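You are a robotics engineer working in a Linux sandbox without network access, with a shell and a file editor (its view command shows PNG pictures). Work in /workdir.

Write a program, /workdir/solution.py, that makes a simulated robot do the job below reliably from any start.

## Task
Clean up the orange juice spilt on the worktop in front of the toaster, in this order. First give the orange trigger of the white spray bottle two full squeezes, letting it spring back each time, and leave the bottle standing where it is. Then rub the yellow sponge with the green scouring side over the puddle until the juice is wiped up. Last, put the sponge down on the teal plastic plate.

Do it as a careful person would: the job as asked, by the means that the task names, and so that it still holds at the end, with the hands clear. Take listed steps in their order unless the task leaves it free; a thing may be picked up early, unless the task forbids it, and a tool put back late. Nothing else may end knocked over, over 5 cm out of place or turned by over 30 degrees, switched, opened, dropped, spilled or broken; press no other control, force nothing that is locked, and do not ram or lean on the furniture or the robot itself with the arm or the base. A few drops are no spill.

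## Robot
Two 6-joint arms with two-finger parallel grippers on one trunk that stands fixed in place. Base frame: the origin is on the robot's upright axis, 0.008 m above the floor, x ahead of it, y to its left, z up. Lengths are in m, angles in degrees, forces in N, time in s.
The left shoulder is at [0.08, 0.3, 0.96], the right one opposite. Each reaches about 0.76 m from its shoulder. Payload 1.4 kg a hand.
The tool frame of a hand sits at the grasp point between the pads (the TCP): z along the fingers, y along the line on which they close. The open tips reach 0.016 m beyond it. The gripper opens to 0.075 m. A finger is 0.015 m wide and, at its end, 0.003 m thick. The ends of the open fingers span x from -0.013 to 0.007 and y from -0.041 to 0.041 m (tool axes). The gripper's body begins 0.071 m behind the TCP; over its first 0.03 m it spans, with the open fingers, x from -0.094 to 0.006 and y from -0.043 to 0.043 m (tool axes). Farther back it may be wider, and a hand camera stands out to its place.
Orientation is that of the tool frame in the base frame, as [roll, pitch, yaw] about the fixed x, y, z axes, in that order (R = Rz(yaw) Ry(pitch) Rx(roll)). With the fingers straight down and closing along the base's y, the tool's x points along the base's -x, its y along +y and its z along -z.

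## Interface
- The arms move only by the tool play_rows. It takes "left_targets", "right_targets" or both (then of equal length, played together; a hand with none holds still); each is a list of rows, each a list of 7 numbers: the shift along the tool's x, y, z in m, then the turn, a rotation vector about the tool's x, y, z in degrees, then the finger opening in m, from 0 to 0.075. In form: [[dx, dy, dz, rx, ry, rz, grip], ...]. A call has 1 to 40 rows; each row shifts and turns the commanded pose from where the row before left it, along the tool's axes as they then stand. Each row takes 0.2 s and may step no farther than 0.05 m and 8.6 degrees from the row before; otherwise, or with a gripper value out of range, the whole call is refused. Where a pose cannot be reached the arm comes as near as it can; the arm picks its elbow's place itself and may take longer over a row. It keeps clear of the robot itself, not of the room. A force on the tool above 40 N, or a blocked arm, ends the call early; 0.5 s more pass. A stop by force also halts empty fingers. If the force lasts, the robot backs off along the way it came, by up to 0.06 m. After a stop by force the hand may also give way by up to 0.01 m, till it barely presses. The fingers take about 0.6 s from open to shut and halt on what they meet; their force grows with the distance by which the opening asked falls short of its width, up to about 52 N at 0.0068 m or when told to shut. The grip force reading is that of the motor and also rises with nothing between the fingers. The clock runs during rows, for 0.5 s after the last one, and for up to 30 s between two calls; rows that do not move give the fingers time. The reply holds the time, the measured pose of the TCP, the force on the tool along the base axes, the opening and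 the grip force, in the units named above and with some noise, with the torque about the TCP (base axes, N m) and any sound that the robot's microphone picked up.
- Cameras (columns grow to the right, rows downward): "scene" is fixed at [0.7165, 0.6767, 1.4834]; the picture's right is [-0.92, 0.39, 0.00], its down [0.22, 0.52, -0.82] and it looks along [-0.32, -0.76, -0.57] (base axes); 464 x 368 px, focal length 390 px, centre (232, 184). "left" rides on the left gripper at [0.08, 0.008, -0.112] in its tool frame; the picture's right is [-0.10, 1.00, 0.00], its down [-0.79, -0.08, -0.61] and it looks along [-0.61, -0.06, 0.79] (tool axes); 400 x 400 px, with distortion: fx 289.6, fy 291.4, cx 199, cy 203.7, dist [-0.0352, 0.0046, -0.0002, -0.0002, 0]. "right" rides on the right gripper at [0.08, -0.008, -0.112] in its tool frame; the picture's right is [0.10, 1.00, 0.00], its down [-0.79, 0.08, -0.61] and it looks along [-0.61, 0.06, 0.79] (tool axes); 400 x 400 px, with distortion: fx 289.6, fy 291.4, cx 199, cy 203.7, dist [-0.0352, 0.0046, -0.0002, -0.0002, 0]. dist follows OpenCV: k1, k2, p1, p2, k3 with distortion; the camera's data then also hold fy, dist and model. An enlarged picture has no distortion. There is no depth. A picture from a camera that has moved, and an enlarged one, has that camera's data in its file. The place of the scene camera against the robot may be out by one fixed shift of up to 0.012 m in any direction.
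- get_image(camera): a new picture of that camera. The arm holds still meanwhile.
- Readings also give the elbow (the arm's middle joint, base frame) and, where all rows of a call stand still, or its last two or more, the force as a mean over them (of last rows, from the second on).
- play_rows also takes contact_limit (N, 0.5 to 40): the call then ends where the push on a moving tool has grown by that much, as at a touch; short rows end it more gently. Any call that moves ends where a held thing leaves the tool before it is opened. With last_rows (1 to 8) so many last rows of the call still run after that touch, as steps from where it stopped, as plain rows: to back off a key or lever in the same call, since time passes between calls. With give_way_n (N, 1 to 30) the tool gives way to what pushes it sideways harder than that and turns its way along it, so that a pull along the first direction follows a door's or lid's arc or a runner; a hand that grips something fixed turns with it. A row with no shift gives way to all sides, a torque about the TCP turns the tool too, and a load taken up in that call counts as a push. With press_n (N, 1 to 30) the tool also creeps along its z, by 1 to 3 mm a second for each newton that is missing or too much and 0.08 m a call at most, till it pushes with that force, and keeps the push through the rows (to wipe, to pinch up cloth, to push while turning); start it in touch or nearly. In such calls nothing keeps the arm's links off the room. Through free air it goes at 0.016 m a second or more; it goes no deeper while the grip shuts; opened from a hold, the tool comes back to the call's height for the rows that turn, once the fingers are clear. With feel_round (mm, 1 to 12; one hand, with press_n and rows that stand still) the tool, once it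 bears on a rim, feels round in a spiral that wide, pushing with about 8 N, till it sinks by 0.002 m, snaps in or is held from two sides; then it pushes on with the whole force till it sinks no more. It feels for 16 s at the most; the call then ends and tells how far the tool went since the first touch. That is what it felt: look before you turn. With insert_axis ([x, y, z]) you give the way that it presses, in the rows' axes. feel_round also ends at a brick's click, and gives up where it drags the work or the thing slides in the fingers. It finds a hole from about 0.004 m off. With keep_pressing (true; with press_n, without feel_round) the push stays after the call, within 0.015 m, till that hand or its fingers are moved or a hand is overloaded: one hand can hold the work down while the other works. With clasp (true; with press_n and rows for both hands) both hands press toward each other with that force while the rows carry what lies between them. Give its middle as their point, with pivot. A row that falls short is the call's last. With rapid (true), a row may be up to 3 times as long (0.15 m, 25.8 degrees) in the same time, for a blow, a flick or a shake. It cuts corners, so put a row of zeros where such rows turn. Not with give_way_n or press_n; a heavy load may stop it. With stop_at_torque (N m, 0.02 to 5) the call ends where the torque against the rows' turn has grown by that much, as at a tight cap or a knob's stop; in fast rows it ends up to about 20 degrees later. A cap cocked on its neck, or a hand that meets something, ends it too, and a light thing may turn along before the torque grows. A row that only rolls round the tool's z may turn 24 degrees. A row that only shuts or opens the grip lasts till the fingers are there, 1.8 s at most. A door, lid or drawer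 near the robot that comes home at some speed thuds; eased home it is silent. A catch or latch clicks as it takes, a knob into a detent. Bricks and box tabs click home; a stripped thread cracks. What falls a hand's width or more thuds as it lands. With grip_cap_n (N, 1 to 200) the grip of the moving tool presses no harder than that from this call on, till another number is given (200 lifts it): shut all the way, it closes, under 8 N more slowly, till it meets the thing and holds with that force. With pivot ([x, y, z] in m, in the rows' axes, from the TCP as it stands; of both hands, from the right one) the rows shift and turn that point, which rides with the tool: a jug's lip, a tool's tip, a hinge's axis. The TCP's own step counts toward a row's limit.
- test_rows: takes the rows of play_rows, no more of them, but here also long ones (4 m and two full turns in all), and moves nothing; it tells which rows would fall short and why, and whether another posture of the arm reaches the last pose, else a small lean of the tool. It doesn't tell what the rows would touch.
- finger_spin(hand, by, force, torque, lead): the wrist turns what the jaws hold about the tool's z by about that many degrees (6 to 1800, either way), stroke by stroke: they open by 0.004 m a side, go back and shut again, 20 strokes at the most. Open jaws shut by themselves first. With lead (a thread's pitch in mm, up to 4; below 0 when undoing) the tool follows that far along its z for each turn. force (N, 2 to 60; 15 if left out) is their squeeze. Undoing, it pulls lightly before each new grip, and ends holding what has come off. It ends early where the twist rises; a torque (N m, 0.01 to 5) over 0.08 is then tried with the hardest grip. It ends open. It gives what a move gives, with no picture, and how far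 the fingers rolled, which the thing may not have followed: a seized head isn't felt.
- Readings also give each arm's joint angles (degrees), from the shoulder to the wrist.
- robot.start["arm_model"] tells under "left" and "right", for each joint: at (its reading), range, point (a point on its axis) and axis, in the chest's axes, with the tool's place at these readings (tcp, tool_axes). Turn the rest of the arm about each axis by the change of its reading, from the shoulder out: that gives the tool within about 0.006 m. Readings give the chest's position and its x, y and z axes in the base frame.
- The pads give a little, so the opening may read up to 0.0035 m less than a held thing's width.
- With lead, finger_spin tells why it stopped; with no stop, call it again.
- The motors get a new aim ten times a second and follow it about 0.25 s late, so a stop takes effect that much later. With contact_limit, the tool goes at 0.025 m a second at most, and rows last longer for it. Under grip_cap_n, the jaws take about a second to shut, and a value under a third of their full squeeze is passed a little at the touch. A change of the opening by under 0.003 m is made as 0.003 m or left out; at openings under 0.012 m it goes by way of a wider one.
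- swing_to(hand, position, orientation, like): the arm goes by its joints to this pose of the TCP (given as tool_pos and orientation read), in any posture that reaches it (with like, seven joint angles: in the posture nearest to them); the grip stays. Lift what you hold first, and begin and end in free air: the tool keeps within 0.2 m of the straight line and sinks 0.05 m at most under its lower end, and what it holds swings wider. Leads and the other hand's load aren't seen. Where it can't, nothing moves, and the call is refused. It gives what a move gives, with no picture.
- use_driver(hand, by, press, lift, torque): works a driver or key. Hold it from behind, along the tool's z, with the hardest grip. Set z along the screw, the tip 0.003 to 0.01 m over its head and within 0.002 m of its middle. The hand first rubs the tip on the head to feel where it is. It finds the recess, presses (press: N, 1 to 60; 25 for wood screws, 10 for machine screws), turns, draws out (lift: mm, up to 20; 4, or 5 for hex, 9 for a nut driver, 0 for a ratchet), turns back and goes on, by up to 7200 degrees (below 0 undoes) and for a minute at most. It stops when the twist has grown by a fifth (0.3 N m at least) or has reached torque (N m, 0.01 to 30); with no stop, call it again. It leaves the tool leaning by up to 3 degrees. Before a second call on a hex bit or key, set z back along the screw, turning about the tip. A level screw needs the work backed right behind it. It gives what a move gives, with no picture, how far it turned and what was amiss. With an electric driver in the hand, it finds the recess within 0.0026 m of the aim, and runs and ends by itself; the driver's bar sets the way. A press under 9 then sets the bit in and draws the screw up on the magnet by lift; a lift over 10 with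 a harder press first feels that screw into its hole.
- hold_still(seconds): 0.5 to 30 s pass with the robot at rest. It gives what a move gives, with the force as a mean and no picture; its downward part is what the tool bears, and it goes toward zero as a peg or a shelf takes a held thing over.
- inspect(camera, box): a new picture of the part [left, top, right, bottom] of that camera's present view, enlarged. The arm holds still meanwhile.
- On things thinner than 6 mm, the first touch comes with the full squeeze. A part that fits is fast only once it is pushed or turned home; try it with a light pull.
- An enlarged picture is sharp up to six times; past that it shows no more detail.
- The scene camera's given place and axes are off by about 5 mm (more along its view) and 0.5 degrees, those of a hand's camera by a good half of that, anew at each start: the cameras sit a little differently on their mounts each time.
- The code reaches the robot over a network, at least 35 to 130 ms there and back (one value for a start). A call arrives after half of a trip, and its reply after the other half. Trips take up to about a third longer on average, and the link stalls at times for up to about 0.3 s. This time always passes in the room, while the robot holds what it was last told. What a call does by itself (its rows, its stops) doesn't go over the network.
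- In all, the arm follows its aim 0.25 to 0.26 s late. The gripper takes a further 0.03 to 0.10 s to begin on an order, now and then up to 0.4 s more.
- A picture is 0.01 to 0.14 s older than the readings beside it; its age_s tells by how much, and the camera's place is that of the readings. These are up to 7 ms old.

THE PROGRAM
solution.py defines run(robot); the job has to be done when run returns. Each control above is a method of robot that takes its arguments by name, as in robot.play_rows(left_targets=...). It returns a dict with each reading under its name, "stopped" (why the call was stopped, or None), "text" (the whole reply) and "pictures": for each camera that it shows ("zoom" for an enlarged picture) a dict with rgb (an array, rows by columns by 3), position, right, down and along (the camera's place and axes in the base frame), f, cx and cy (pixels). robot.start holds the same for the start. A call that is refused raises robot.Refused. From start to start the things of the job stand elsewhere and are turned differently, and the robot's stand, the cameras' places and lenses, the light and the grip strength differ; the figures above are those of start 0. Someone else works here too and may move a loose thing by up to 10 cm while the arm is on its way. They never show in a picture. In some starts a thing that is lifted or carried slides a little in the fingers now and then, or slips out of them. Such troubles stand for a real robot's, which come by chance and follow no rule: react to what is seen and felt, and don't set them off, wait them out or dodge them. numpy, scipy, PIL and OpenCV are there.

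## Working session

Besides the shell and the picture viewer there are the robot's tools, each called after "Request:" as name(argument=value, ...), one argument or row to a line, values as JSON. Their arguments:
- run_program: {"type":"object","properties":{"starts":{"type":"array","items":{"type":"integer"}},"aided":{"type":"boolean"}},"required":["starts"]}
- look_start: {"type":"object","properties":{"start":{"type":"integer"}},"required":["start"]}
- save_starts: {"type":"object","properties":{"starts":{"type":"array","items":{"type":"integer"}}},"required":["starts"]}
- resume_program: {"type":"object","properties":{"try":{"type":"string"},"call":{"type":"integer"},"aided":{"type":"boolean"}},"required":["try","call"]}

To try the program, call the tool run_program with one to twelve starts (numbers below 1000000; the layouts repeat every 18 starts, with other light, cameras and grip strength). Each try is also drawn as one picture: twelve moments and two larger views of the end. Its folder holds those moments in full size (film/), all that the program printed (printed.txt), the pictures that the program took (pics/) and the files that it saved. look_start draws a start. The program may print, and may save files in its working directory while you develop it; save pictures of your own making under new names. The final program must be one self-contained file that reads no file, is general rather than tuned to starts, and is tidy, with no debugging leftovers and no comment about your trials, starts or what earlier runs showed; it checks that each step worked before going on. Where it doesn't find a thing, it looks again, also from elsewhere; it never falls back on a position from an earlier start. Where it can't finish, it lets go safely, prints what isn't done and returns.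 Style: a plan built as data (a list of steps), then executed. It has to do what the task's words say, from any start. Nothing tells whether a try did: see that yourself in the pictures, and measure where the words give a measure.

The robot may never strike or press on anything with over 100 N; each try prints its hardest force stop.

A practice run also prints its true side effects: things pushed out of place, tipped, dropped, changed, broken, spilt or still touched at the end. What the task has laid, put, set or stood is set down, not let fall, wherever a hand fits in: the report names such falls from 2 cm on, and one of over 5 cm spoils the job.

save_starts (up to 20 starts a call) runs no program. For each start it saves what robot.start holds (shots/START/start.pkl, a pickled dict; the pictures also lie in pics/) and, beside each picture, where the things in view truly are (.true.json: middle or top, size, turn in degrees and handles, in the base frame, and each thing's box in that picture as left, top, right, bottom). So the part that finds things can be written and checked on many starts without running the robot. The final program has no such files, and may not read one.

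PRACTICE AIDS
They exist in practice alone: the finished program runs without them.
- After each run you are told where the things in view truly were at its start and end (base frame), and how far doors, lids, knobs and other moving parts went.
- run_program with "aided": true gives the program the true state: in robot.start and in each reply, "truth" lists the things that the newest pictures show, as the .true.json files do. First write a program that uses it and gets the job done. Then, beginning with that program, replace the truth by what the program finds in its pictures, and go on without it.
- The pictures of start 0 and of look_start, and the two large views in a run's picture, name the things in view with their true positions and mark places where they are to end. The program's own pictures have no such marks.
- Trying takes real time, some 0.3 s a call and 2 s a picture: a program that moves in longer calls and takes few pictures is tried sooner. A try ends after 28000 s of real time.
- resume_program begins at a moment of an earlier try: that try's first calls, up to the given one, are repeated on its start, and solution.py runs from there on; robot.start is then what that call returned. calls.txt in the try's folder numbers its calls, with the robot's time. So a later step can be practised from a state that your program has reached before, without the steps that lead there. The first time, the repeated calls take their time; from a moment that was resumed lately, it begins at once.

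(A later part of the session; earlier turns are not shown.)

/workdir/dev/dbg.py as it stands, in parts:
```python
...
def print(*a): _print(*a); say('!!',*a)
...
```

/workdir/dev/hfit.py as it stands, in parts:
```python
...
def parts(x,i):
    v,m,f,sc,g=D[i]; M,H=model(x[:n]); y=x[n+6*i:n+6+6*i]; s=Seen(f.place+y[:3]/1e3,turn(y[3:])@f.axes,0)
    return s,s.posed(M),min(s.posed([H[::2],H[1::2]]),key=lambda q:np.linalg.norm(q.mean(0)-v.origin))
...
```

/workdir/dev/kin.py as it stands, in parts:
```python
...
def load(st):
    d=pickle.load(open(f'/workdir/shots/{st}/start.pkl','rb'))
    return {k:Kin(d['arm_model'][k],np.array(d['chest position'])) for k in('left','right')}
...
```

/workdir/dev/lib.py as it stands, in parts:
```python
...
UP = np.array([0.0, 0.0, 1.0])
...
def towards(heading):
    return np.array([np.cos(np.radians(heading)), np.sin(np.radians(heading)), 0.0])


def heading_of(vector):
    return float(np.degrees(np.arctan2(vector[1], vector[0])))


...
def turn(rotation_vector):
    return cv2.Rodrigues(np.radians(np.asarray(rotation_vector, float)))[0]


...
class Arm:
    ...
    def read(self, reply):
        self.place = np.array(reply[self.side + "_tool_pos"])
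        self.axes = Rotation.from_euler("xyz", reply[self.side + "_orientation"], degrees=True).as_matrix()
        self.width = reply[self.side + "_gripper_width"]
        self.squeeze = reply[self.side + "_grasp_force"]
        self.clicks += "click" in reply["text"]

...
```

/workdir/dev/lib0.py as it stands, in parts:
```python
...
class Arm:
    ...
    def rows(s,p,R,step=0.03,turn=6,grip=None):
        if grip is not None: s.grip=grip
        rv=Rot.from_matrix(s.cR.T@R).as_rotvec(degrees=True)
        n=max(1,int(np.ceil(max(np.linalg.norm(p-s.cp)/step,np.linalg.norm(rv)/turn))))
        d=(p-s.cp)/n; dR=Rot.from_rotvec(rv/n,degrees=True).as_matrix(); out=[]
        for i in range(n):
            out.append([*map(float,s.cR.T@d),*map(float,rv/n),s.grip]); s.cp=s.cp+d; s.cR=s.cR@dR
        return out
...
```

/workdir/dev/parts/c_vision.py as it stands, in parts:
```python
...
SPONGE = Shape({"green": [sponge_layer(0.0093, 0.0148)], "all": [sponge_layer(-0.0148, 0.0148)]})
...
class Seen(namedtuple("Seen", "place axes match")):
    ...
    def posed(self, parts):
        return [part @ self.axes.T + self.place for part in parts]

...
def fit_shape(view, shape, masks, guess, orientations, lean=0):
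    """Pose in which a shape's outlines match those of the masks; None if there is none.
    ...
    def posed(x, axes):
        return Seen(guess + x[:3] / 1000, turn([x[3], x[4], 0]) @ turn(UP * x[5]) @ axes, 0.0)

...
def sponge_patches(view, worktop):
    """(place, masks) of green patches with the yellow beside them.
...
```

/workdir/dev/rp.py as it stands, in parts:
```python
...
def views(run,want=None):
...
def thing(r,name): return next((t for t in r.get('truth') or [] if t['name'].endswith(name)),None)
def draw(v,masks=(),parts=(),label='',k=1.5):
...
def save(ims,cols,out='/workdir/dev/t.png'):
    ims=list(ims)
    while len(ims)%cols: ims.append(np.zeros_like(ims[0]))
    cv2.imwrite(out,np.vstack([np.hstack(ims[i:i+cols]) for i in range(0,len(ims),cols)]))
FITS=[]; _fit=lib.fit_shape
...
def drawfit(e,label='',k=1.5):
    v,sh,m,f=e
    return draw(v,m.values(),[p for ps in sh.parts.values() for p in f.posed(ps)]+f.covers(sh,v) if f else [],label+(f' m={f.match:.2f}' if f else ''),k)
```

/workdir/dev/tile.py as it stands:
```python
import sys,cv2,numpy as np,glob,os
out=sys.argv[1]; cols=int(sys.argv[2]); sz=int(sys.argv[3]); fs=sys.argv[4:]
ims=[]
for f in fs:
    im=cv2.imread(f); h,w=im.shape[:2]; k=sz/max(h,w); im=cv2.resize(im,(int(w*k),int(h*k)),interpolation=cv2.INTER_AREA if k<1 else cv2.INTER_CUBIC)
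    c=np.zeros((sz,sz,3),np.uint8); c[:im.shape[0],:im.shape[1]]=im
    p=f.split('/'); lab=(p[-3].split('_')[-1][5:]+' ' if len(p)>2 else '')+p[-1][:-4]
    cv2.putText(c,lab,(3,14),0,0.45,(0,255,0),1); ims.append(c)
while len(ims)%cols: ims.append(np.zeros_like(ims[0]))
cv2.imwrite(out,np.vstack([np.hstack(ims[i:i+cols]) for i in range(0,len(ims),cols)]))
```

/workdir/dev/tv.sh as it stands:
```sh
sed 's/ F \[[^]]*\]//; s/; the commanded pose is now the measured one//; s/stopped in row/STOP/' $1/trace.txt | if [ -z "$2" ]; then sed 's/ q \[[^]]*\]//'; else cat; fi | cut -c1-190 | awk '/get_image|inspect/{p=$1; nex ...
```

```bash
cd /workdir && sh dev/tv.sh runs/020_start44 | cut -c1-230 | tail -90
```

```text
#6   > fit plate S [0.2802 0.578  0.9062] yaw -0.0 up [-0. -0.  1.] m 0.99  0.0s | [0.295, 0.566, 0.917] -97.0 0
#8   > fit plate S [0.2794 0.5783 0.9069] yaw -0.1 up [-0. -0.  1.] m 0.88  0.0s | [0.295, 0.566, 0.917] -97.0 0
#10   > fit spray bottle S [0.2057 0.4374 1.1179] yaw -165.1 up [0.01 0.   1.  ] m 0.32  1.3s | [0.599, 0.132, 1.041] -91.0 0
#11   > fit spray bottle S [0.6119 0.1754 1.1195] yaw 145.5 up [-0.01 -0.    1.  ] m 0.39  1.0s | [0.599, 0.132, 1.041] -91.0 0
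#12   > fit spray bottle None
#13   > fit spray bottle None
#14 t=14.2 l n=5 [0.2938, 0.2164, 1.099] w 0.0751 0.0   
#16   > fit spray bottle S [0.5872 0.1378 1.1071] yaw 89.0 up [ 0.   -0.01  1.  ] m 0.93  1.0s | [0.599, 0.132, 1.041] -91.0 0
== get the juice into a hand camera's view
#18 t=19.2 r n=15 [0.1956, -0.0926, 1.0999] w 0.0751 0.1   
#20   > stains [(8682, [0.465, 0.305], [0.104, 0.093]), (586, [0.453, 0.426], [0.044, 0.06]), (37, [0.408, 0.427], [0.008, 0.014]), (19, [0.647, 0.649], [0.009, 0.011])] expected [0.4579 0.299 
== pick up the sponge
#21 t=24.4 l n=21 [0.1858, 0.5157, 1.0987] w 0.0751 0.1   
#23   > fit plate S [0.2813 0.5777 0.9051] yaw 0.2 up [-0. -0.  1.] m 0.97  0.0s | [0.295, 0.566, 0.917] -97.0 0
#25   > fit sponge S [0.4459 0.4552 0.912 ] yaw 46.4 up [ 0.01 -0.    1.  ] m 0.68  0.3s | [0.451, 0.448, 0.923]  
#26 t=37.8 l n=10 [0.3785, 0.4308, 1.0301] w 0.0751 0.0   
#27   > fit sponge H [0.4555 0.445  0.9215] yaw 47.9 up [-0.01  0.04  1.  ] m 0.97  0.3s | [0.451, 0.448, 0.923]  
     tips [-58.2  41.7  93.7] [0.4548 0.4486 0.9214]
#28 t=40.6 l n=7 [0.4366, 0.4271, 0.9721] w 0.0751 0.1   
#29   > fit sponge H [0.4542 0.4477 0.9216] yaw 48.7 up [-0.02  0.02  1.  ] m 0.98  0.2s | [0.451, 0.448, 0.923]  
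     tips [-22.7  -1.5  34.5] [0.4536 0.4485 0.9218]
#30 t=42.2 l n=2 [0.4447, 0.4385, 0.957] w 0.0751 0.0   
#31   > fit sponge H [0.4539 0.4493 0.9219] yaw 48.9 up [-0.02  0.02  1.  ] m 0.97  0.2s | [0.451, 0.448, 0.923]  
     tips [-9.7 -0.6 19.2] [0.4536 0.4497 0.922 ]
#32 t=44.1 l n=3 [0.4471, 0.4413, 0.9313] w 0.0751 0.1   
#33 t=45.2 l n=4 [0.4481, 0.4418, 0.9313] w 0.0428 6.9  STOP 2 (left hand): the held thing left the tool ['stopped in row 2 (left hand): the held thing left the tool; the commanded pose is n
#34 t=46.5 l n=4 [0.4483, 0.4417, 0.932] w 0.0428 7.0   
#35 t=47.7 l n=3 [0.4478, 0.4415, 0.9588] w 0.0428 6.2   
== wipe up the juice
#37   > fit spray bottle S [0.5867 0.1382 1.1075] yaw 89.1 up [ 0.   -0.01  1.  ] m 0.94  1.1s | [0.599, 0.132, 1.041] -91.0 0
#38 t=50.9 l n=7 [0.4199, 0.3437, 0.9557] w 0.0428 6.1   
#39 t=59.5 l n=40 [0.4877, 0.337, 0.9297] w 0.0428 6.3   
#40 t=68.0 l n=40 [0.4927, 0.3325, 0.9271] w 0.0432 6.8   
#41 t=76.0 l n=37 [0.4195, 0.3382, 0.9501] w 0.0428 6.1   
#42 t=78.2 l n=8 [0.3643, 0.4308, 0.9824] w 0.0428 5.5   
#43 t=78.9 r n=1 [0.1957, -0.0928, 1.1] w 0.0751 0.1   
#45   > stains [] expected [0.4654 0.3047 0.9069]
== put the sponge down on the plate
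#47   > fit plate S [0.2808 0.5778 0.9056] yaw 0.3 up [-0. -0.  1.] m 0.99  0.0s | [0.295, 0.566, 0.917] -97.0 0
#48 t=80.7 l n=3 [0.3339, 0.4773, 0.9818] w 0.0428 6.1   
INJECT slip plate 0.1
#49 t=82.3 l n=4 [0.3315, 0.4766, 0.9806] w 0.0748 0.0   
#50 t=83.2 l n=2 [0.3318, 0.476, 1.0071] w 0.0748 0.1   
#51 t=84.8 l n=4 [0.3318, 0.4763, 1.0073] w 0.0428 0.1   
#52 t=85.7 l n=2 [0.3314, 0.4763, 0.9916] w 0.0428 0.0   
#53 t=87.3 l n=4 [0.3315, 0.476, 0.9915] w 0.0748 0.0   
#54 t=88.4 l n=3 [0.301, 0.456, 1.0156] w 0.0748 0.0   
#55 t=90.8 l n=9 [0.312, 0.3013, 1.0939] w 0.0748 0.2   
#57   > fit plate S [0.2802 0.5779 0.9063] yaw 0.2 up [-0. -0.  1.] m 0.99  0.0s | [0.295, 0.566, 0.917] -97.0 0
#59   > fit sponge S [0.2889 0.526  0.9386] yaw 59.9 up [-0. -0.  1.] m 0.16  0.4s | [0.34, 0.462, 0.936]  
#60 t=108.2 l n=11 [0.2769, 0.4968, 1.0309] w 0.0748 0.0   
#61 t=109.9 l n=4 [0.277, 0.4977, 1.0289] w 0.015 0.1   
#62 t=111.9 l n=7 [0.3087, 0.5216, 0.9705] w 0.015 0.0   
#63 t=117.2 l n=24 [0.3137, 0.4228, 1.0184] w 0.015 0.0   
#64 t=119.0 l n=4 [0.3128, 0.423, 1.0202] w 0.0748 0.0   
#65 t=120.5 l n=5 [0.2389, 0.4775, 1.0928] w 0.0748 0.0   
#67   > fit plate S [0.2814 0.5776 0.9051] yaw -0.1 up [-0. -0.  1.] m 0.99  0.0s | [0.295, 0.566, 0.917] -97.0 0
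#69   > fit sponge S [0.3656 0.4109 0.9058] yaw 33.9 up [ 0. -0.  1.] m 0.73  0.1s | [0.365, 0.406, 0.923]  
!! put the sponge down on the plate: its check did not hold
== pick up the sponge
#70 t=133.8 l n=12 [0.3099, 0.3008, 1.0937] w 0.0748 0.2   
#72   > fit plate S [0.2809 0.5777 0.9055] yaw 0.2 up [-0. -0.  1.] m 0.99  0.0s | [0.295, 0.566, 0.917] -97.0 0
#74   > fit sponge S [0.3641 0.4117 0.907 ] yaw 34.2 up [ 0.01 -0.    1.  ] m 0.98  0.1s | [0.365, 0.406, 0.923]  
#75 t=136.0 l n=6 [0.2982, 0.3874, 1.0275] w 0.0748 0.0   
#76   > fit sponge H [0.368  0.404  0.9205] yaw 36.5 up [-0.01  0.04  1.  ] m 0.98  0.1s | [0.365, 0.406, 0.923]  
     tips [-61.2  23.   91.7] [0.3673 0.4076 0.9207]
#77 t=138.5 l n=7 [0.3448, 0.3902, 0.9673] w 0.0748 0.0   
#78   > fit sponge H [0.3675 0.4054 0.9215] yaw 36.7 up [-0.01  0.03  1.  ] m 0.97  0.1s | [0.365, 0.406, 0.923]  
     tips [-23.    0.5  29.8] [0.3671 0.4062 0.9216]
#79 t=140.0 l n=2 [0.3574, 0.4, 0.9581] w 0.0748 0.1   
#80   > fit sponge H [0.3672 0.4071 0.9219] yaw 37.1 up [-0.01  0.02  1.  ] m 0.98  0.1s | [0.365, 0.406, 0.923]  
     tips [-7.6 -0.3 20.3] [0.3669 0.4076 0.9219]
#81 t=141.8 l n=3 [0.3577, 0.4003, 0.9306] w 0.0748 0.0   
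#82 t=143.5 l n=4 [0.3588, 0.4002, 0.9303] w 0.0432 6.8   
#83 t=145.0 l n=3 [0.3566, 0.3994, 0.9436] w 0.0428 6.1  STOP 3 (left hand): the held thing left the tool ['stopped in row 3 (left hand): the held thing left the tool; the commanded pose is 
#85   > fit plate S [0.2811 0.5776 0.9053] yaw -0.0 up [-0. -0.  1.] m 0.99  0.0s | [0.295, 0.566, 0.917] -97.0 0
#86 t=147.7 l n=10 [0.2737, 0.5665, 0.9796] w 0.0428 5.8   
#87   > fit plate H [0.2753 0.6022 0.9076] yaw 0.6 up [-0.02  0.02  1.  ] m 0.99  0.0s | [0.273, 0.603, 0.917] -98.0 0
#88 t=148.7 l n=2 [0.2672, 0.5876, 0.9782] w 0.0428 6.4   
#89   > fit plate H [0.2761 0.6032 0.9086] yaw 0.0 up [-0.02  0.02  1.  ] m 0.99  0.0s | [0.273, 0.603, 0.917] -98.0 0
#90 t=151.2 l n=9 [0.2712, 0.595, 0.9395] w 0.0432 7.4   
#91 t=152.8 l n=4 [0.2692, 0.5933, 0.934] w 0.0751 0.1   
#92 t=154.7 l n=7 [0.2433, 0.5565, 1.008] w 0.0751 0.0   
#93 t=158.1 l n=14 [0.3114, 0.3012, 1.0945] w 0.0751 0.0   
#95   > fit plate S [0.2596 0.6161 0.9066] yaw -0.1 up [-0. -0.  1.] m 0.98  0.0s | [0.274, 0.605, 0.917] -99.0 0
#97   > fit sponge S [0.2735 0.6087 0.9195] yaw 52.0 up [ 0.01 -0.01  1.  ] m 0.95  0.1s | [0.275, 0.602, 0.932]  
== take the hands clear
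#98 t=162.3 l n=16 [0.1866, 0.5171, 1.0976] w 0.0751 0.0   
#99 t=165.8 r n=15 [0.306, -0.301, 1.1002] w 0.0751 0.0   
!! Done: sprayed twice, wiped up the juice and put the sponge on the plate.
```

```bash
cd /workdir && ls runs/020_start39/pics | tr '\n' ' ' | sed 's/[0-9a-z_]*\.json//g'; python3 dev/tile.py /tmp/t.png 3 400 runs/020_start39/pics/067_left.png runs/020_start44/pics/087_left.png runs/020_start44/pics/089_left.png; sh dev/tv.sh runs/020_start39 | cut -c1-200 | sed -n '/== wipe/,$p' | head -60; cat dev/rp.py dev/q7.py
```

```text
 000_left.png  000_right.png  000_scene.png  006_scene.png  007_zoom.png  008_scene.png  009_zoom.png  010_scene.png  011_zoom.png  012_scene.png  014_right.png  015_zoom.png  016_scene.png  017_zoom.png  018_scene.png  019_zoom.png  021_left.png  023_left.png  031_left.png  034_left.png  036_left.png  038_left.png  047_scene.png  048_zoom.png  062_right.png  063_zoom.png  064_scene.png  065_zoom.png  067_left.png  069_left.png  070_scene.png  072_scene.png  073_right.png  075_scene.png  076_right.png  078_scene.png  079_right.png  082_scene.png  083_right.png  084_scene.png  086_left.png  087_scene.png  089_scene.png  090_right.png  092_scene.png  093_right.png  095_scene.png  096_right.png  099_scene.png  100_right.png  101_scene.png  103_left.png  104_scene.png  106_scene.png  107_right.png  109_scene.png  110_right.png  112_scene.png  113_right.png  115_scene.png  116_right.png  117_scene.png  119_left.png  120_scene.png  122_scene.png  123_right.png  125_scene.png  126_right.png  128_scene.png  129_right.png  131_scene.png  132_right.png  133_scene.png  135_left.png  136_scene.png  138_scene.png  139_right.png  141_scene.png  142_right.png  144_scene.png  145_right.png  147_scene.png  148_right.png  149_scene.png  151_left.png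  152_scene.png  154_scene.png  155_right.png  157_scene.png  158_right.png  160_scene.png  161_right.png  163_scene.png  164_right.png == wipe up the juice
#42   > fit spray bottle S [ 0.5455 -0.1903  1.1015] yaw 54.1 up [-0.   -0.01  1.  ] m 0.94  1.1s | [0.552, -0.187, 1.035] -125.0 0
#43 t=45.9 l n=11 [0.5215, 0.0896, 0.9554] w 0.0419 4.9   
#44 t=52.1 l n=28 [0.584, 0.0431, 0.9396] w 0.042 5.3   
INJECT slip row 42
#45 t=53.9 l n=4 [0.5847, 0.0406, 0.9444] w 0.075 0.1   ["left hand out of reach, approached as far as the arm can: row 1 (row 1: the arm can't take that pose from this posture; short by 0.0
#46 t=55.3 l n=4 [0.5847, 0.0406, 0.9444] w 0.075 0.0   
#47 t=56.2 l n=2 [0.5851, 0.0473, 0.9406] w 0.075 0.1   
#48 t=57.8 l n=4 [0.5859, 0.0468, 0.9433] w 0.0439 5.5   
#49 t=58.8 l n=2 [0.5879, 0.0462, 0.9389] w 0.044 6.0   
#50 t=60.6 l n=6 [0.5295, 0.0893, 0.9408] w 0.0439 4.9   
#51 t=62.6 l n=7 [0.5254, 0.1894, 0.9567] w 0.0438 5.6   
#52 t=63.4 r n=1 [0.2694, -0.1614, 1.0965] w 0.075 0.0   
#54   > stains [] expected [0.5683 0.04   0.9038]
== put the sponge down on the plate
#56   > fit plate S [0.5428 0.3682 0.9037] yaw 0.5 up [-0. -0.  1.] m 0.99  0.0s | [0.545, 0.363, 0.912] -169.0 0
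#57 t=66.6 l n=10 [0.5288, 0.371, 0.9606] w 0.0438 5.0   
#58   > fit plate H [0.5324 0.4898 0.9176] yaw 0.6 up [-0.03  0.01  1.  ] m 0.99  0.0s | [0.544, 0.491, 0.912] -171.0 0
#59 t=68.7 l n=6 [0.5222, 0.4932, 0.965] w 0.0438 4.9   ['heard: thud, thud']
#62 t=70.2 r n=4 [0.2945, -0.2148, 1.0958] w 0.075 0.0   
#65 t=72.9 r n=8 [0.3035, -0.3444, 1.0945] w 0.075 0.0   
#68 t=77.2 r n=16 [0.2244, -0.1066, 1.0986] w 0.075 0.0   
#71 t=83.0 r n=23 [0.2502, -0.4608, 1.095] w 0.075 0.0   
!! put the sponge down on the plate: the plate is nowhere to be seen
#75 t=84.3 l n=1 [0.5223, 0.4931, 0.9648] w 0.0438 5.2   
#78 t=88.3 r n=16 [0.2964, -0.2151, 1.0955] w 0.075 0.1   
#81 t=90.9 r n=8 [0.3044, -0.3435, 1.0946] w 0.075 0.0   
#84 t=95.1 r n=16 [0.2238, -0.1075, 1.0979] w 0.075 0.0   
#87 t=101.0 r n=23 [0.2483, -0.4598, 1.0954] w 0.075 0.0   
!! put the sponge down on the plate: the plate is nowhere to be seen
#91 t=102.4 l n=1 [0.5222, 0.4932, 0.9647] w 0.0438 4.7   
#94 t=106.3 r n=16 [0.2963, -0.2145, 1.095] w 0.075 0.0   
#97 t=109.0 r n=8 [0.3038, -0.3424, 1.0946] w 0.075 0.1   
#100 t=113.4 r n=16 [0.2229, -0.107, 1.0975] w 0.075 0.1   
#103 t=119.2 r n=23 [0.2476, -0.4601, 1.095] w 0.075 0.0   
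!! put the sponge down on the plate: the plate is nowhere to be seen
#107 t=120.5 l n=1 [0.5222, 0.4932, 0.9647] w 0.0438 4.7   
#110 t=124.5 r n=16 [0.2958, -0.2149, 1.0944] w 0.075 0.1   
#113 t=127.2 r n=8 [0.3037, -0.344, 1.0942] w 0.075 0.2   
#116 t=131.5 r n=16 [0.2234, -0.1071, 1.0976] w 0.075 0.1   
#119 t=137.3 r n=23 [0.2468, -0.4603, 1.0964] w 0.075 0.1   
!! put the sponge down on the plate: the plate is nowhere to be seen
#123 t=138.6 l n=1 [0.5222, 0.4932, 0.9647] w 0.0438 5.1   
#126 t=142.6 r n=16 [0.2959, -0.2144, 1.0968] w 0.075 0.1   
#129 t=145.2 r n=8 [0.3031, -0.3447, 1.0967] w 0.075 0.0   
#132 t=149.6 r n=16 [0.2232, -0.1071, 1.0993] w 0.075 0.1   
#135 t=155.3 r n=23 [0.2462, -0.4601, 1.0954] w 0.075 0.1   
!! put the sponge down on the plate: the plate is nowhere to be seen
#139 t=156.9 l n=1 [0.5222, 0.4932, 0.9647] w 0.0438 5.2   
#142 t=161.0 r n=16 [0.2954, -0.216, 1.0963] w 0.075 0.0   
#145 t=163.9 r n=8 [0.3026, -0.3444, 1.0962] w 0.075 0.1   
#148 t=168.2 r n=16 [0.2235, -0.1067, 1.0985] w 0.075 0.0   
#151 t=174.2 r n=23 [0.2447, -0.4602, 1.0947] w 0.075 0.0   
#154 t=176.9 l n=8 [0.5279, 0.4961, 0.9316] w 0.0441 6.6   
#155 t=178.7 l n=4 [0.5294, 0.4959, 0.9397] w 0.0749 0.1   ["left hand out of reach, approached as far as the arm can: row 1 (row 1: the arm can't take that pose from this posture; short by 
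#156 t=180.1 l n=4 [0.5294, 0.4959, 0.9396] w 0.0749 0.1   
#157 t=182.0 l n=6 [0.4757, 0.4685, 0.9775] w 0.0749 0.1   
#158 t=185.2 l n=13 [0.3044, 0.3, 1.0613] w 0.0749 0.1   
#159 t=188.0 r n=11 [0.3062, -0.3013, 1.0936] w 0.075 0.0   
!! Stopped: could not put the sponge down on the plate. Not done: put the sponge down on the plate; take the hands clear
import pickle,sys,glob
import lib
from lib import *
np.set_printoptions(suppress=True,linewidth=220,precision=4)
class RR:
    def __init__(s,L): s.start=L[0][2]
    def get_image(s,**k): return s.cur
    inspect=get_image
def views(run,want=None):
    L=pickle.load(open(glob.glob(f'/workdir/runs/{run}')[0]+'/log.pkl','rb')); r=RR(L); arms=[Arm(r,'left'),Arm(r,'right')]; cast={}
    for i,(n,k,rep) in enumerate(L):
        if want is not None and i>max(want): break
        if n=='play_rows':
            for a in arms: a.read(rep)
        if n in('get_image','inspect'):
            r.cur=rep; c=k['camera']; box=k.get('box')
            if want is not None and i not in want and (box or c=='scene' and not any(0<w-i<5 for w in want)): continue
            v=SceneView(r,arms,box,cast.get(c) if box else None) if c=='scene' else HandView(arms[c=='right'],box,cast.get(c) if box else None)
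            cast[c]=v.cast; v.rep=rep
            if want is None or i in want: yield i,v
def thing(r,name): return next((t for t in r.get('truth') or [] if t['name'].endswith(name)),None)
def draw(v,masks=(),parts=(),label='',k=1.5):
    im=np.clip((np.exp(v.logs)-8)*1.15,0,255).astype(np.uint8)[...,::-1].copy(); im[v.hidden]//=2
    im=cv2.resize(im,None,fx=k,fy=k,interpolation=cv2.INTER_CUBIC)
    for m,c in zip(masks,[(255,255,0),(255,0,255),(0,255,0)]):
        for p in v.outline(m,5000): im[int((p[1]+.5)*k),int((p[0]+.5)*k)]=c
    for p in parts:
        px=(v.project(p)+.5)*k; cv2.polylines(im,[cv2.convexHull(px.astype(np.int32))],True,(0,0,255),1)
    c=np.zeros((int(400*k),int(400*k),3),np.uint8); o=(im.shape[1]-c.shape[1])//2; im=im[:,o:o+c.shape[1]]; c[:im.shape[0]]=im
    cv2.putText(c,label,(3,16),0,.55,(0,255,0),1); return c
def save(ims,cols,out='/workdir/dev/t.png'):
    ims=list(ims)
    while len(ims)%cols: ims.append(np.zeros_like(ims[0]))
    cv2.imwrite(out,np.vstack([np.hstack(ims[i:i+cols]) for i in range(0,len(ims),cols)]))
FITS=[]; _fit=lib.fit_shape
def spy(view,shape,masks,guess,ors,*a,**k):
    g=lib.GOOD_MATCH; lib.GOOD_MATCH=-1; f=_fit(view,shape,masks,guess,ors,*a,**k); lib.GOOD_MATCH=g
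    FITS.append((view,shape,masks,f)); return f if f and f.match>g else None
lib.fit_shape=spy
def drawfit(e,label='',k=1.5):
    v,sh,m,f=e
    return draw(v,m.values(),[p for ps in sh.parts.values() for p in f.posed(ps)]+f.covers(sh,v) if f else [],label+(f' m={f.match:.2f}' if f else ''),k)
from rp import *
import re,os
ims=[]
for run in sorted(os.listdir('/workdir/runs')):
    if run[:3] not in sys.argv[1:]: continue
    T=open(f'/workdir/runs/{run}/trace.txt').read().split('\n'); want={}; wt=None
    for a,b in zip(T,T[1:]):
        m=re.match(r'#(\d+) (get_image|inspect)',a); k=re.match(r'   > fit (sponge|plate) (.) \[(.*?)\] yaw (\S+) up \[(.*?)\] m (\S+)',b)
        if m and k: want[int(m[1])]=k
        if m and k and k[1]=='plate' and wt is None and float(k[6])>.95: wt=float(k[3].split()[2])
    out=[]
    for i,v in views(run,sorted(want)):
        k=want[i]; v.enlarged=lambda *a:v
        FITS.clear(); s=find_sponge(v,wt or .91,ALL_LIES if k[2]=="S" else LEVEL_LIES) if k[1]=="sponge" else find_plate(v,wt or .91)
        F=[e for e in FITS if e[3]]; e=max(F,key=lambda e:e[3].match) if F else None; m=e[3].match if e else 0
        out.append(f'{k[1][0]}{k[2]}{i}:{k[6]}>{m:.2f}'+(f'({len(FITS)})' if len(FITS)>1 else ''))
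        if m<.85: ims.append(drawfit(e,f'{run} {i}',1) if e else draw(v,k=1))
    print(run,*out)
if ims: save(ims[:16],4)[ WARN:0@0.030] global loadsave.cpp:275 findDecoder imread_('runs/020_start44/pics/087_left.png'): can't open/read file: check file path/integrity
Traceback (most recent call last):
  File "/workdir/dev/tile.py", line 5, in <module>
    im=cv2.imread(f); h,w=im.shape[:2]; k=sz/max(h,w); im=cv2.resize(im,(int(w*k),int(h*k)),interpolation=cv2.INTER_AREA if k<1 else cv2.INTER_CUBIC)
                          ^^^^^^^^
AttributeError: 'NoneType' object has no attribute 'shape'
```

View /tmp/t.png

```text
The path /tmp/t.png does not exist. Please provide a valid path.
```

```bash
cd /workdir/dev && cat > q11.py <<'EOF'
from rp import *
import re,os,time
ims=[]
for run in sorted(os.listdir('/workdir/runs')):
    if run[:3] not in sys.argv[1:]: continue
    T=open(f'/workdir/runs/{run}/trace.txt').read().split('\n'); want=[]
    for a,b in zip(T,T[1:]):
        m=re.match(r'#(\d+) (get_image|inspect) left',a)
        if m and b.startswith('   > fit plate H'): want.append(int(m[1]))
    for i,v in views(run,want[:1]) if want else []:
        a=v.arm; h=heading_of(a.axes[:,2]); mid=a.place+towards(h)*.012-UP*.008
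        FITS.clear(); t0=time.time()
        for guess,masks in sponge_patches(v,mid[2]-.015):
            lib.fit_shape(v,SPONGE,masks,mid,[turn(UP*h)],15)
        F=[e for e in FITS if e[3]]; e=max(F,key=lambda e:e[3].match) if F else None
        t=thing(v.rep,'sponge')
        if e:
            s=e[3]; low=s.posed(SPONGE.parts['all'])[0][:,2].min(); R=turn(UP*h)
            print(run,i,'m',round(s.match,2),len(F),'off',((s.place-mid)@R*1e3).round(1),'up',(s.axes[:,2]@R).round(2),'low',round((low-mid[2]+.015)*1e3,1),t and round((t['centre'][2]-mid[2])*1e3),t and t.get('size'),round(time.time()-t0,1))
        else: print(run,i,None)
        ims.append(drawfit(e,f'{run} {i}',.9) if e else draw(v,k=.9))
save(ims[-12:],4)
EOF
python3 q11.py 018 019 020
```

```text
018_start100 73 m 0.61 5 off [  3.3  -0.1 -12.7] up [ 0.13 -0.07  0.99] low -20.3 None None 1.0
018_start110 88 m 0.69 4 off [ 4.1 -0.6 -6.8] up [0.03 0.01 1.  ] low -8.1 None None 0.5
018_start1101 98 m 0.52 6 off [ 1.9  0.9 -9.6] up [0.12 0.12 0.99] low -18.2 None None 1.0
018_start111111 80 m 0.59 5 off [ 2.6 -3.9 -8.5] up [0.06 0.08 0.99] low -13.1 None None 0.9
018_start2102 75 m 0.57 4 off [ 5.5 -0.2 -6.6] up [ 0.02 -0.05  1.  ] low -8.8 None None 0.7
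018_start3103 75 m 0.67 4 off [ 1.6  0.1 -7.2] up [ 0.06 -0.18  0.98] low -15.1 None None 0.6
018_start40104 66 m 0.68 5 off [-0.4 -3.6 -7.6] up [0.   0.05 1.  ] low -9.1 None None 0.8
018_start50105 81 m 0.57 3 off [ 1.5  0.7 -7.4] up [0.04 0.04 1.  ] low -10.3 None None 0.6
018_start600106 76 m 0.6 5 off [ 5.4 -4.2 -4.4] up [-0.02  0.05  1.  ] low -6.9 None None 0.7
018_start700107 121 m 0.54 3 off [  0.1  -3.4 -12.5] up [ 0.12 -0.03  0.99] low -18.4 None None 0.4
018_start8108 75 m 0.66 3 off [ 4.6 -2.5 -5.6] up [-0.01  0.05  1.  ] low -7.3 None None 0.5
018_start9109 75 m 0.69 4 off [  0.7   1.5 -10.6] up [ 0.18 -0.06  0.98] low -20.4 None None 0.5
019_start37 71 m 0.62 4 off [  6.1  -0.7 -14.9] up [ 0.11 -0.1   0.99] low -22.3 -2 None 0.6
019_start38 82 m 0.72 5 off [ 5.4 -2.7 -7.3] up [0.02 0.09 1.  ] low -10.5 2 None 0.7
019_start39 66 m 0.68 4 off [  4.  -3. -18.] up [-0.07  0.1   0.99] low -24.0 -25 None 0.7
019_start40 84 m 0.63 4 off [ 3.3 -3.3 -7.1] up [0.03 0.05 1.  ] low -9.6 5 None 0.5
019_start49 153 m 0.72 3 off [ 2.1 -1.6 -4.5] up [-0.09  0.11  0.99] low -11.3 -18 None 0.4
020_start37 94 m 0.57 4 off [ -1.5   2.  -17.3] up [ 0.24 -0.03  0.97] low -29.0 -3 None 0.6
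020_start39 58 m 0.75 4 off [  1.8  -0.4 -10.1] up [-0.02  0.01  1.  ] low -11.1 -17 None 0.5
020_start40 85 m 0.62 4 off [ 1.5 -1.1 -6.7] up [0.03 0.   1.  ] low -7.8 3 None 0.5
020_start41 94 m 0.53 4 off [  3.1  -3.7 -12.8] up [0.09 0.08 0.99] low -18.7 -10 None 0.6
020_start42 96 m 0.68 4 off [ -3.7   2.4 -18. ] up [ 0.28 -0.04  0.96] low -31.8 -14 None 0.6
020_start43 84 m 0.77 4 off [ -2.    0.9 -16.2] up [ 0.25 -0.12  0.96] low -30.5 -1 None 0.7
020_start44 87 m 0.7 5 off [ 4.8 -0.4 -7.6] up [-0.01 -0.    1.  ] low -8.0 -5 None 0.7
020_start49 100 m 0.73 4 off [-87.3   9.8  -3.6] up [-0.17  0.6   0.78] low -20.7 -20 None 0.6
```

View /workdir/dev/t.png

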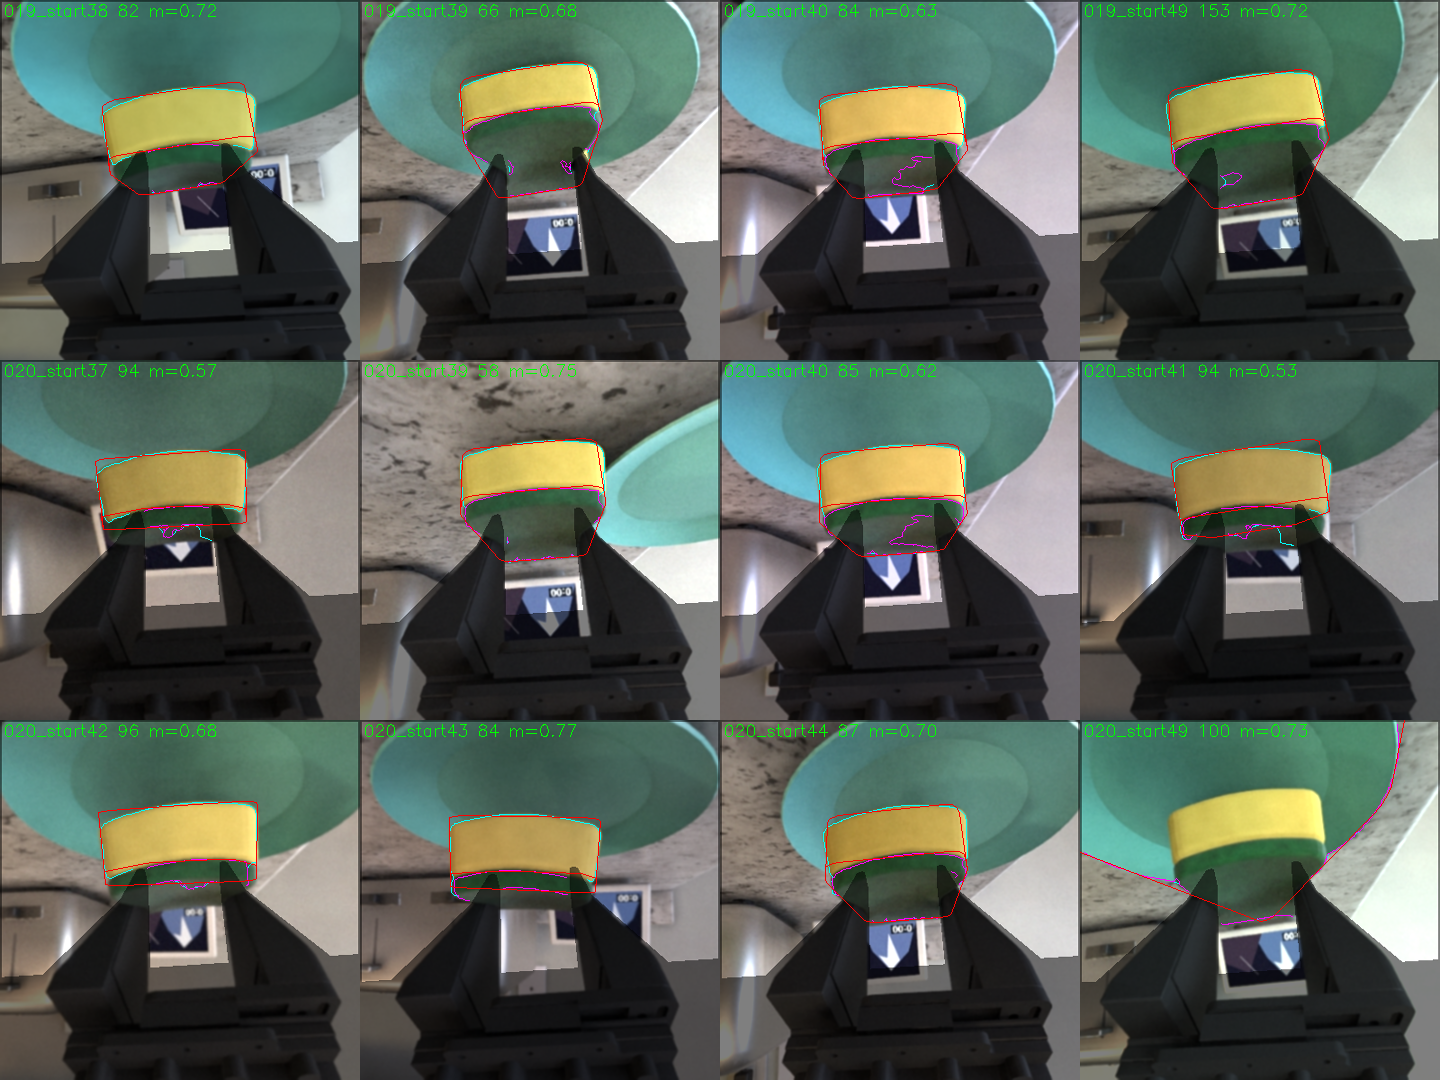

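```bash
cd /workdir && grep -h "out of reach" runs/*/trace.txt | sed 's/.*\["/["/' | cut -c1-420 | sort | uniq -c | sort -rn | head -20; grep -c "out of reach" runs/01[5-9]*/trace.txt runs/02*/trace.txt | grep -v ':0'; sed -n '/#44 /,/#51 /p' runs/020_start39/trace.txt | cut -c1-700
```

```text
     18 !! pick up the sponge: the sponge is out of reach
      4 ["left hand out of reach, approached as far as the arm can: row 1 (row 1: the arm can't take that pose from this posture; short by 0.0 m and 3.0 degrees)"]
      3 ["left hand out of reach, approached as far as the arm can: row 1 (row 1: the arm can't take that pose from this posture; short by 0.0 m and 4.0 degrees)"]
      1 ["left hand out of reach, approached as far as the arm can: row 2 (row 2: the arm can't take that pose from this posture; short by 0.009 m and 0.0 degrees)"]
      1 #3 t=7.8 r n=5 [0.4764, -0.3017, 0.9434] F [-0.3, 0.5, -2.0] w 0.075 0.1 q [0, 48, 0, 44, 88, 90, 0]   ['right hand out of reach, approached as far as the arm can: row 5 (row 5: joint 4 at its end (1 is at the shoulder); short by 0.009 m and 0.0 degrees)']
      1 #3 t=7.8 r n=5 [0.4762, -0.3019, 0.9432] F [-2.2, 0.6, -2.5] w 0.075 0.1 q [0, 48, 0, 45, 88, 90, 0]   ['right hand out of reach, approached as far as the arm can: row 5 (row 5: joint 4 at its end (1 is at the shoulder); short by 0.009 m and 0.0 degrees)']
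      1 #3 t=7.3 r n=5 [0.477, -0.2989, 0.9427] F [0.3, -0.4, -1.6] w 0.075 0.0 q [0, 49, 0, 44, 88, 90, 0]   ['right hand out of reach, approached as far as the arm can: row 5 (row 5: joint 4 at its end (1 is at the shoulder); short by 0.009 m and 0.0 degrees)']
      1 #3 t=5.1 r n=5 [0.477, -0.2989, 0.9427] F [0.2, 1.1, -2.6] w 0.0751 0.0 q [0, 49, 0, 44, 88, 90, 0]   ['right hand out of reach, approached as far as the arm can: row 5 (row 5: joint 4 at its end (1 is at the shoulder); short by 0.009 m and 0.0 degrees)']
      1 #26 t=30.8 r n=7 [0.4738, -0.2345, 1.0801] F [2.7, -1.2, 1.3] w 0.0751 0.1 q [32, 14, 0, 129, -85, 162, -34]   ['right hand out of reach, approached as far as the arm can: row 7 (row 7: joint 4 at its end (1 is at the shoulder); short by 0.008 m and 1.0 degrees)']
runs/015_start12/trace.txt:1
runs/015_start17/trace.txt:1
runs/015_start26/trace.txt:1
runs/017_start31/trace.txt:1
runs/017_start32/trace.txt:1
runs/018_start8108/trace.txt:1
runs/019_start39/trace.txt:1
runs/019_start41/trace.txt:5
runs/019_start43/trace.txt:3
runs/019_start46/trace.txt:5
runs/019_start47/trace.txt:5
runs/020_start39/trace.txt:2
runs/020_start44/trace.txt:1
#44 t=52.1 l n=28 [0.584, 0.0431, 0.9396] F [-10.0, 4.6, 0.9] w 0.042 5.3 q [26, 48, 0, 51, 42, 89, 0]   
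INJECT slip row 42
#45 t=53.9 l n=4 [0.5847, 0.0406, 0.9444] F [2.9, -1.1, 0.7] w 0.075 0.1 q [26, 48, 0, 51, 42, 89, 0]   ["left hand out of reach, approached as far as the arm can: row 1 (row 1: the arm can't take that pose from this posture; short by 0.0 m and 4.0 degrees)"]
#46 t=55.3 l n=4 [0.5847, 0.0406, 0.9444] F [2.7, -1.1, 0.5] w 0.075 0.0 q [26, 48, 0, 51, 42, 89, 0]   
#47 t=56.2 l n=2 [0.5851, 0.0473, 0.9406] F [0.6, -0.4, -1.9] w 0.075 0.1 q [25, 48, 0, 52, 42, 88, 0]   
#48 t=57.8 l n=4 [0.5859, 0.0468, 0.9433] F [-2.5, 1.1, -1.6] w 0.0439 5.5 q [25, 48, 0, 51, 42, 88, 0]   
#49 t=58.8 l n=2 [0.5879, 0.0462, 0.9389] F [4.6, -2.6, 5.1] w 0.044 6.0 q [25, 46, 0, 56, 38, 88, 0]   
#50 t=60.6 l n=6 [0.5295, 0.0893, 0.9408] F [7.8, -4.9, 2.1] w 0.0439 4.9 q [24, 30, 0, 81, 31, 89, -1]   
#51 t=62.6 l n=7 [0.5254, 0.1894, 0.9567] F [5.6, -2.3, 1.2] w 0.0438 5.6 q [13, 24, 0, 85, 36, 90, -1]   
```

```bash
cd /workdir && for r in 015_start12 015_start17 017_start31 017_start32 018_start8108 019_start39 020_start44; do echo == $r; grep -B2 -A3 "hand out of reach" runs/$r/trace.txt | cut -c1-330; done; python3 - <<'EOF'
import pickle,numpy as np
L=pickle.load(open('/workdir/runs/020_start39/log.pkl','rb'))
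for i in range(43,52):
    n,k,r=L[i]; rows=np.array(k['left_targets']); print(i,rows[:,:6].sum(0).round(4),r['left_tool_pos'],r['left_orientation'],r['stopped'])
print(L[45][2]['text'])
EOF
```

```text
== 015_start12
   > fit plate H [0.6795 0.2448 0.9241] yaw -1.0 up [-0.03 -0.    1.  ] m 0.92  0.0s | [0.678, 0.245, 0.929] -163.0 0
#78 t=106.4 l n=8 [0.6752, 0.248, 0.9546] F [11.3, -0.8, 5.2] w 0.0432 7.2 q [5, 47, 0, 55, 29, 90, 0]   
#79 t=107.8 l n=4 [0.6762, 0.2476, 0.9574] F [1.1, 0.7, 0.3] w 0.0751 0.0 q [5, 47, 0, 56, 28, 90, 0]   ["left hand out of reach, approached as far as the arm can: row 1 (row 1: the arm can't take that pose from this posture; short by 0.0 m and 3.0 degrees)"]
#80 t=109.2 l n=4 [0.6762, 0.2476, 0.9574] F [0.9, 0.5, 1.0] w 0.0751 0.0 q [5, 47, 0, 56, 28, 90, 0]   
#81 t=111.0 l n=6 [0.62, 0.2491, 0.994] F [5.5, 0.5, -0.1] w 0.0751 0.1 q [5, 36, 0, 64, 36, 90, 0]   
#82 t=115.0 l n=17 [0.306, 0.2982, 1.0886] F [1.5, -0.3, 2.5] w 0.0751 0.1 q [1, -32, 0, 111, 56, 90, 0]   
== 015_start17
== give the trigger its second squeeze
#28 t=34.7 l n=4 [0.5167, -0.1856, 1.1128] F [3.1, -3.1, 0.7] w 0.0483 32.6 q [46, 36, 0, 81, -37, 89, 3] {'grip_cap_n': 38}  ['heard: click']
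#29 t=36.5 l n=4 [0.516, -0.1865, 1.1113] F [-0.1, 0.3, 0.5] w 0.075 0.0 q [46, 36, 0, 81, -37, 89, 5]   ["left hand out of reach, approached as far as the arm can: row 1 (row 1: the arm can't take that pose from this posture; short by 0.0 m and 3.0 degrees)"]
#30 t=37.9 l n=4 [0.516, -0.1865, 1.1113] F [-0.8, -0.4, 0.4] w 0.075 0.1 q [46, 36, 0, 81, -37, 89, 5]   
== let the trigger spring back
#31 t=38.6 l n=1 [0.5214, -0.1809, 1.1134] F [3.8, -3.2, -0.2] w 0.075 0.0 q [46, 36, 0, 81, -38, 88, 1]   
== 017_start31
   > fit plate H [0.493  0.2764 0.9191] yaw 0.1 up [-0.07  0.03  1.  ] m 0.98  0.0s | [0.483, 0.278, 0.914] -42.0 0
#97 t=138.9 l n=7 [0.4865, 0.2774, 0.9485] F [-0.8, 0.9, 6.0] w 0.043 6.3 q [3, 7, 0, 113, 17, 90, 0]   
#98 t=140.3 l n=4 [0.4886, 0.2773, 0.9528] F [-2.2, 0.8, 1.3] w 0.075 0.0 q [3, 6, 0, 113, 17, 90, 0]   ["left hand out of reach, approached as far as the arm can: row 1 (row 1: the arm can't take that pose from this posture; short by 0.0 m and 3.0 degrees)"]
#99 t=141.6 l n=4 [0.4886, 0.2773, 0.9528] F [-1.4, 0.9, 0.5] w 0.075 0.0 q [3, 6, 0, 113, 17, 90, 0]   
#100 t=143.4 l n=6 [0.4244, 0.2801, 0.9871] F [0.1, 0.7, -1.2] w 0.075 0.1 q [3, -5, 0, 113, 33, 90, 0]   
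#101 t=145.3 l n=7 [0.3016, 0.298, 1.0719] F [2.2, 0.1, 1.7] w 0.075 0.2 q [0, -34, 0, 116, 54, 90, 0]   
== 017_start32
== give the trigger its second squeeze
#30 t=35.1 l n=4 [0.5808, -0.1636, 1.1048] F [3.3, -4.1, -0.2] w 0.049 33.6 q [44, 44, 0, 67, -29, 98, 2] {'grip_cap_n': 38}  ['heard: click']
#31 t=37.4 l n=4 [0.5808, -0.164, 1.1033] F [-0.2, -0.2, 0.3] w 0.0745 0.1 q [43, 44, 0, 67, -29, 98, 4]   ["left hand out of reach, approached as far as the arm can: row 1 (row 1: the arm can't take that pose from this posture; short by 0.0 m and 3.0 degrees)"]
#32 t=38.8 l n=4 [0.5808, -0.164, 1.1033] F [0.3, 0.3, -0.1] w 0.0745 0.0 q [43, 44, 0, 67, -29, 98, 4]   
== let the trigger spring back
#33 t=39.6 l n=1 [0.5858, -0.1589, 1.1092] F [3.4, -3.4, 0.8] w 0.0745 0.0 q [43, 44, 0, 67, -31, 97, -1]   
== 018_start8108
#1 t=1.0 l n=2 [0.2277, 0.4541, 1.0374] F [2.2, 2.2, 2.8] w 0.075 0.0 q [-36, -2, 0, 94, 87, 89, -37]   
#2 t=5.6 l n=20 [0.1245, 0.5417, 1.1014] F [2.0, 0.2, 2.7] w 0.075 0.1 q [-75, -30, 0, 107, 59, 90, 0]   
#3 t=7.3 r n=5 [0.477, -0.2989, 0.9427] F [0.3, -0.4, -1.6] w 0.075 0.0 q [0, 49, 0, 44, 88, 90, 0]   ['right hand out of reach, approached as far as the arm can: row 5 (row 5: joint 4 at its end (1 is at the shoulder); short by 0.009 m and 0.0 degrees)']
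#4 t=11.9 r n=20 [0.3068, -0.3, 1.1057] F [1.6, 0.6, 3.6] w 0.075 0.1 q [0, -32, 0, 107, 58, 90, 0]   
== find the plate, the spray bottle and the juice
#5 get_image scene
== 019_start39
   > fit plate H [0.5491 0.3653 0.9112] yaw -0.5 up [-0.06  0.01  1.  ] m 0.99  0.0s | [0.545, 0.363, 0.912] -169.0 0
#67 t=88.9 l n=8 [0.5396, 0.3648, 0.9494] F [1.7, -0.2, 7.1] w 0.0417 5.4 q [-8, 22, 0, 92, 28, 90, 0]   
#68 t=90.9 l n=4 [0.5409, 0.3648, 0.9568] F [0.0, 0.7, 0.2] w 0.075 0.1 q [-8, 21, 0, 91, 28, 90, 0]   ["left hand out of reach, approached as far as the arm can: row 1 (row 1: the arm can't take that pose from this posture; short by 0.0 m and 4.0 degrees)"]
#69 t=92.3 l n=4 [0.5409, 0.3648, 0.9568] F [1.1, 0.4, 0.2] w 0.075 0.1 q [-8, 21, 0, 91, 28, 90, 0]   
#70 t=93.9 l n=5 [0.4838, 0.3562, 0.9792] F [1.4, -0.2, -1.6] w 0.075 0.0 q [-8, 12, 0, 96, 37, 90, 0]   
#71 t=96.8 l n=12 [0.3046, 0.298, 1.0663] F [2.0, 1.4, 2.1] w 0.075 0.0 q [1, -35, 0, 118, 52, 90, 1]   
== 020_start44
#1 t=1.0 l n=2 [0.2274, 0.4541, 1.0364] F [2.0, 2.9, 2.6] w 0.0751 0.0 q [-36, -2, 0, 94, 87, 89, -37]   
#2 t=3.5 l n=10 [0.3081, 0.2998, 1.1003] F [-0.8, 2.3, -0.6] w 0.0751 0.0 q [0, -30, 0, 107, 59, 90, 0]   
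#3 t=5.1 r n=5 [0.477, -0.2989, 0.9427] F [0.2, 1.1, -2.6] w 0.0751 0.0 q [0, 49, 0, 44, 88, 90, 0]   ['right hand out of reach, approached as far as the arm can: row 5 (row 5: joint 4 at its end (1 is at the shoulder); short by 0.009 m and 0.0 degrees)']
#4 t=9.7 r n=20 [0.3055, -0.2996, 1.1047] F [0.5, 1.3, 1.7] w 0.0751 0.0 q [0, -32, 0, 108, 58, 90, 0]   
== find the plate, the spray bottle and the juice
#5 get_image scene
43 [ 3.58000e-02 -7.12000e-02 -2.60000e-02  4.14585e+01  1.15770e+00
  5.76264e+01] [0.5215, 0.0896, 0.9554] [-179.7, 35.0, 156.0] None
44 [-0.0315  0.0008  0.0785  0.4475 -0.      0.616 ] [0.584, 0.0431, 0.9396] [-178.9, 38.4, 154.4] None
45 [0. 0. 0. 0. 0. 0.] [0.5847, 0.0406, 0.9444] [-178.6, 39.2, 154.3] None
46 [0. 0. 0. 0. 0. 0.] [0.5847, 0.0406, 0.9444] [-178.6, 39.2, 154.3] None
47 [-0.019  -0.0006 -0.0232  0.      0.      0.    ] [0.5851, 0.0473, 0.9406] [-178.4, 38.6, 154.6] None
48 [0. 0. 0. 0. 0. 0.] [0.5859, 0.0468, 0.9433] [-178.4, 38.9, 154.6] None
49 [0.0126 0.0004 0.0155 0.     0.     0.    ] [0.5879, 0.0462, 0.9389] [-178.4, 40.4, 154.6] None
50 [ 0.0554  0.0144 -0.0541 -1.9811  3.1906 -0.7942] [0.5295, 0.0893, 0.9408] [-179.6, 38.0, 155.2] None
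51 [ 0.0091  0.0891 -0.0375 -6.1217 -0.     -8.4258] [0.5254, 0.1894, 0.9567] [179.8, 34.9, 165.5] None
time: 53.9
left_tool_pos: [0.5847, 0.0406, 0.9444]
left_orientation: [-178.6, 39.2, 154.3]
left_force: [2.9, -1.1, 0.7]
left_mean force: [2.61, -1.71, 1.08]
left_torque: [0.01, 0.03, 0.02]
left_gripper_width: 0.075
left_grasp_force: 0.1
left_joint angles: [26.0, 48.1, 0.0, 50.6, 42.1, 88.8, 0.2]
left_elbow: [0.255, 0.205, 1.136]
left hand out of reach, approached as far as the arm can: row 1 (row 1: the arm can't take that pose from this posture; short by 0.0 m and 4.0 degrees)
right_tool_pos: [0.2694, -0.1614, 1.0965]
right_orientation: [179.7, 45.1, -146.9]
right_force: [0.1, -0.1, 0.4]
right_mean force: [0.01, -0.27, 0.14]
right_torque: [0.01, -0.02, 0.0]
right_gripper_width: 0.075
right_grasp_force: 0.0
right_joint angles: [33.5, -30.7, 0.0, 108.5, 57.1, 90.0, 0.3]
right_elbow: [-0.036, -0.3628, 1.1871]
left joints allow a turn about the tool's z of: [120.0, -120.0]
chest position: [-0.0, 0.0, 0.96]
chest axes: [[1.0, 0.0, 0.0], [0.0, 1.0, 0.0], [0.0, 0.0, 1.0]]
```

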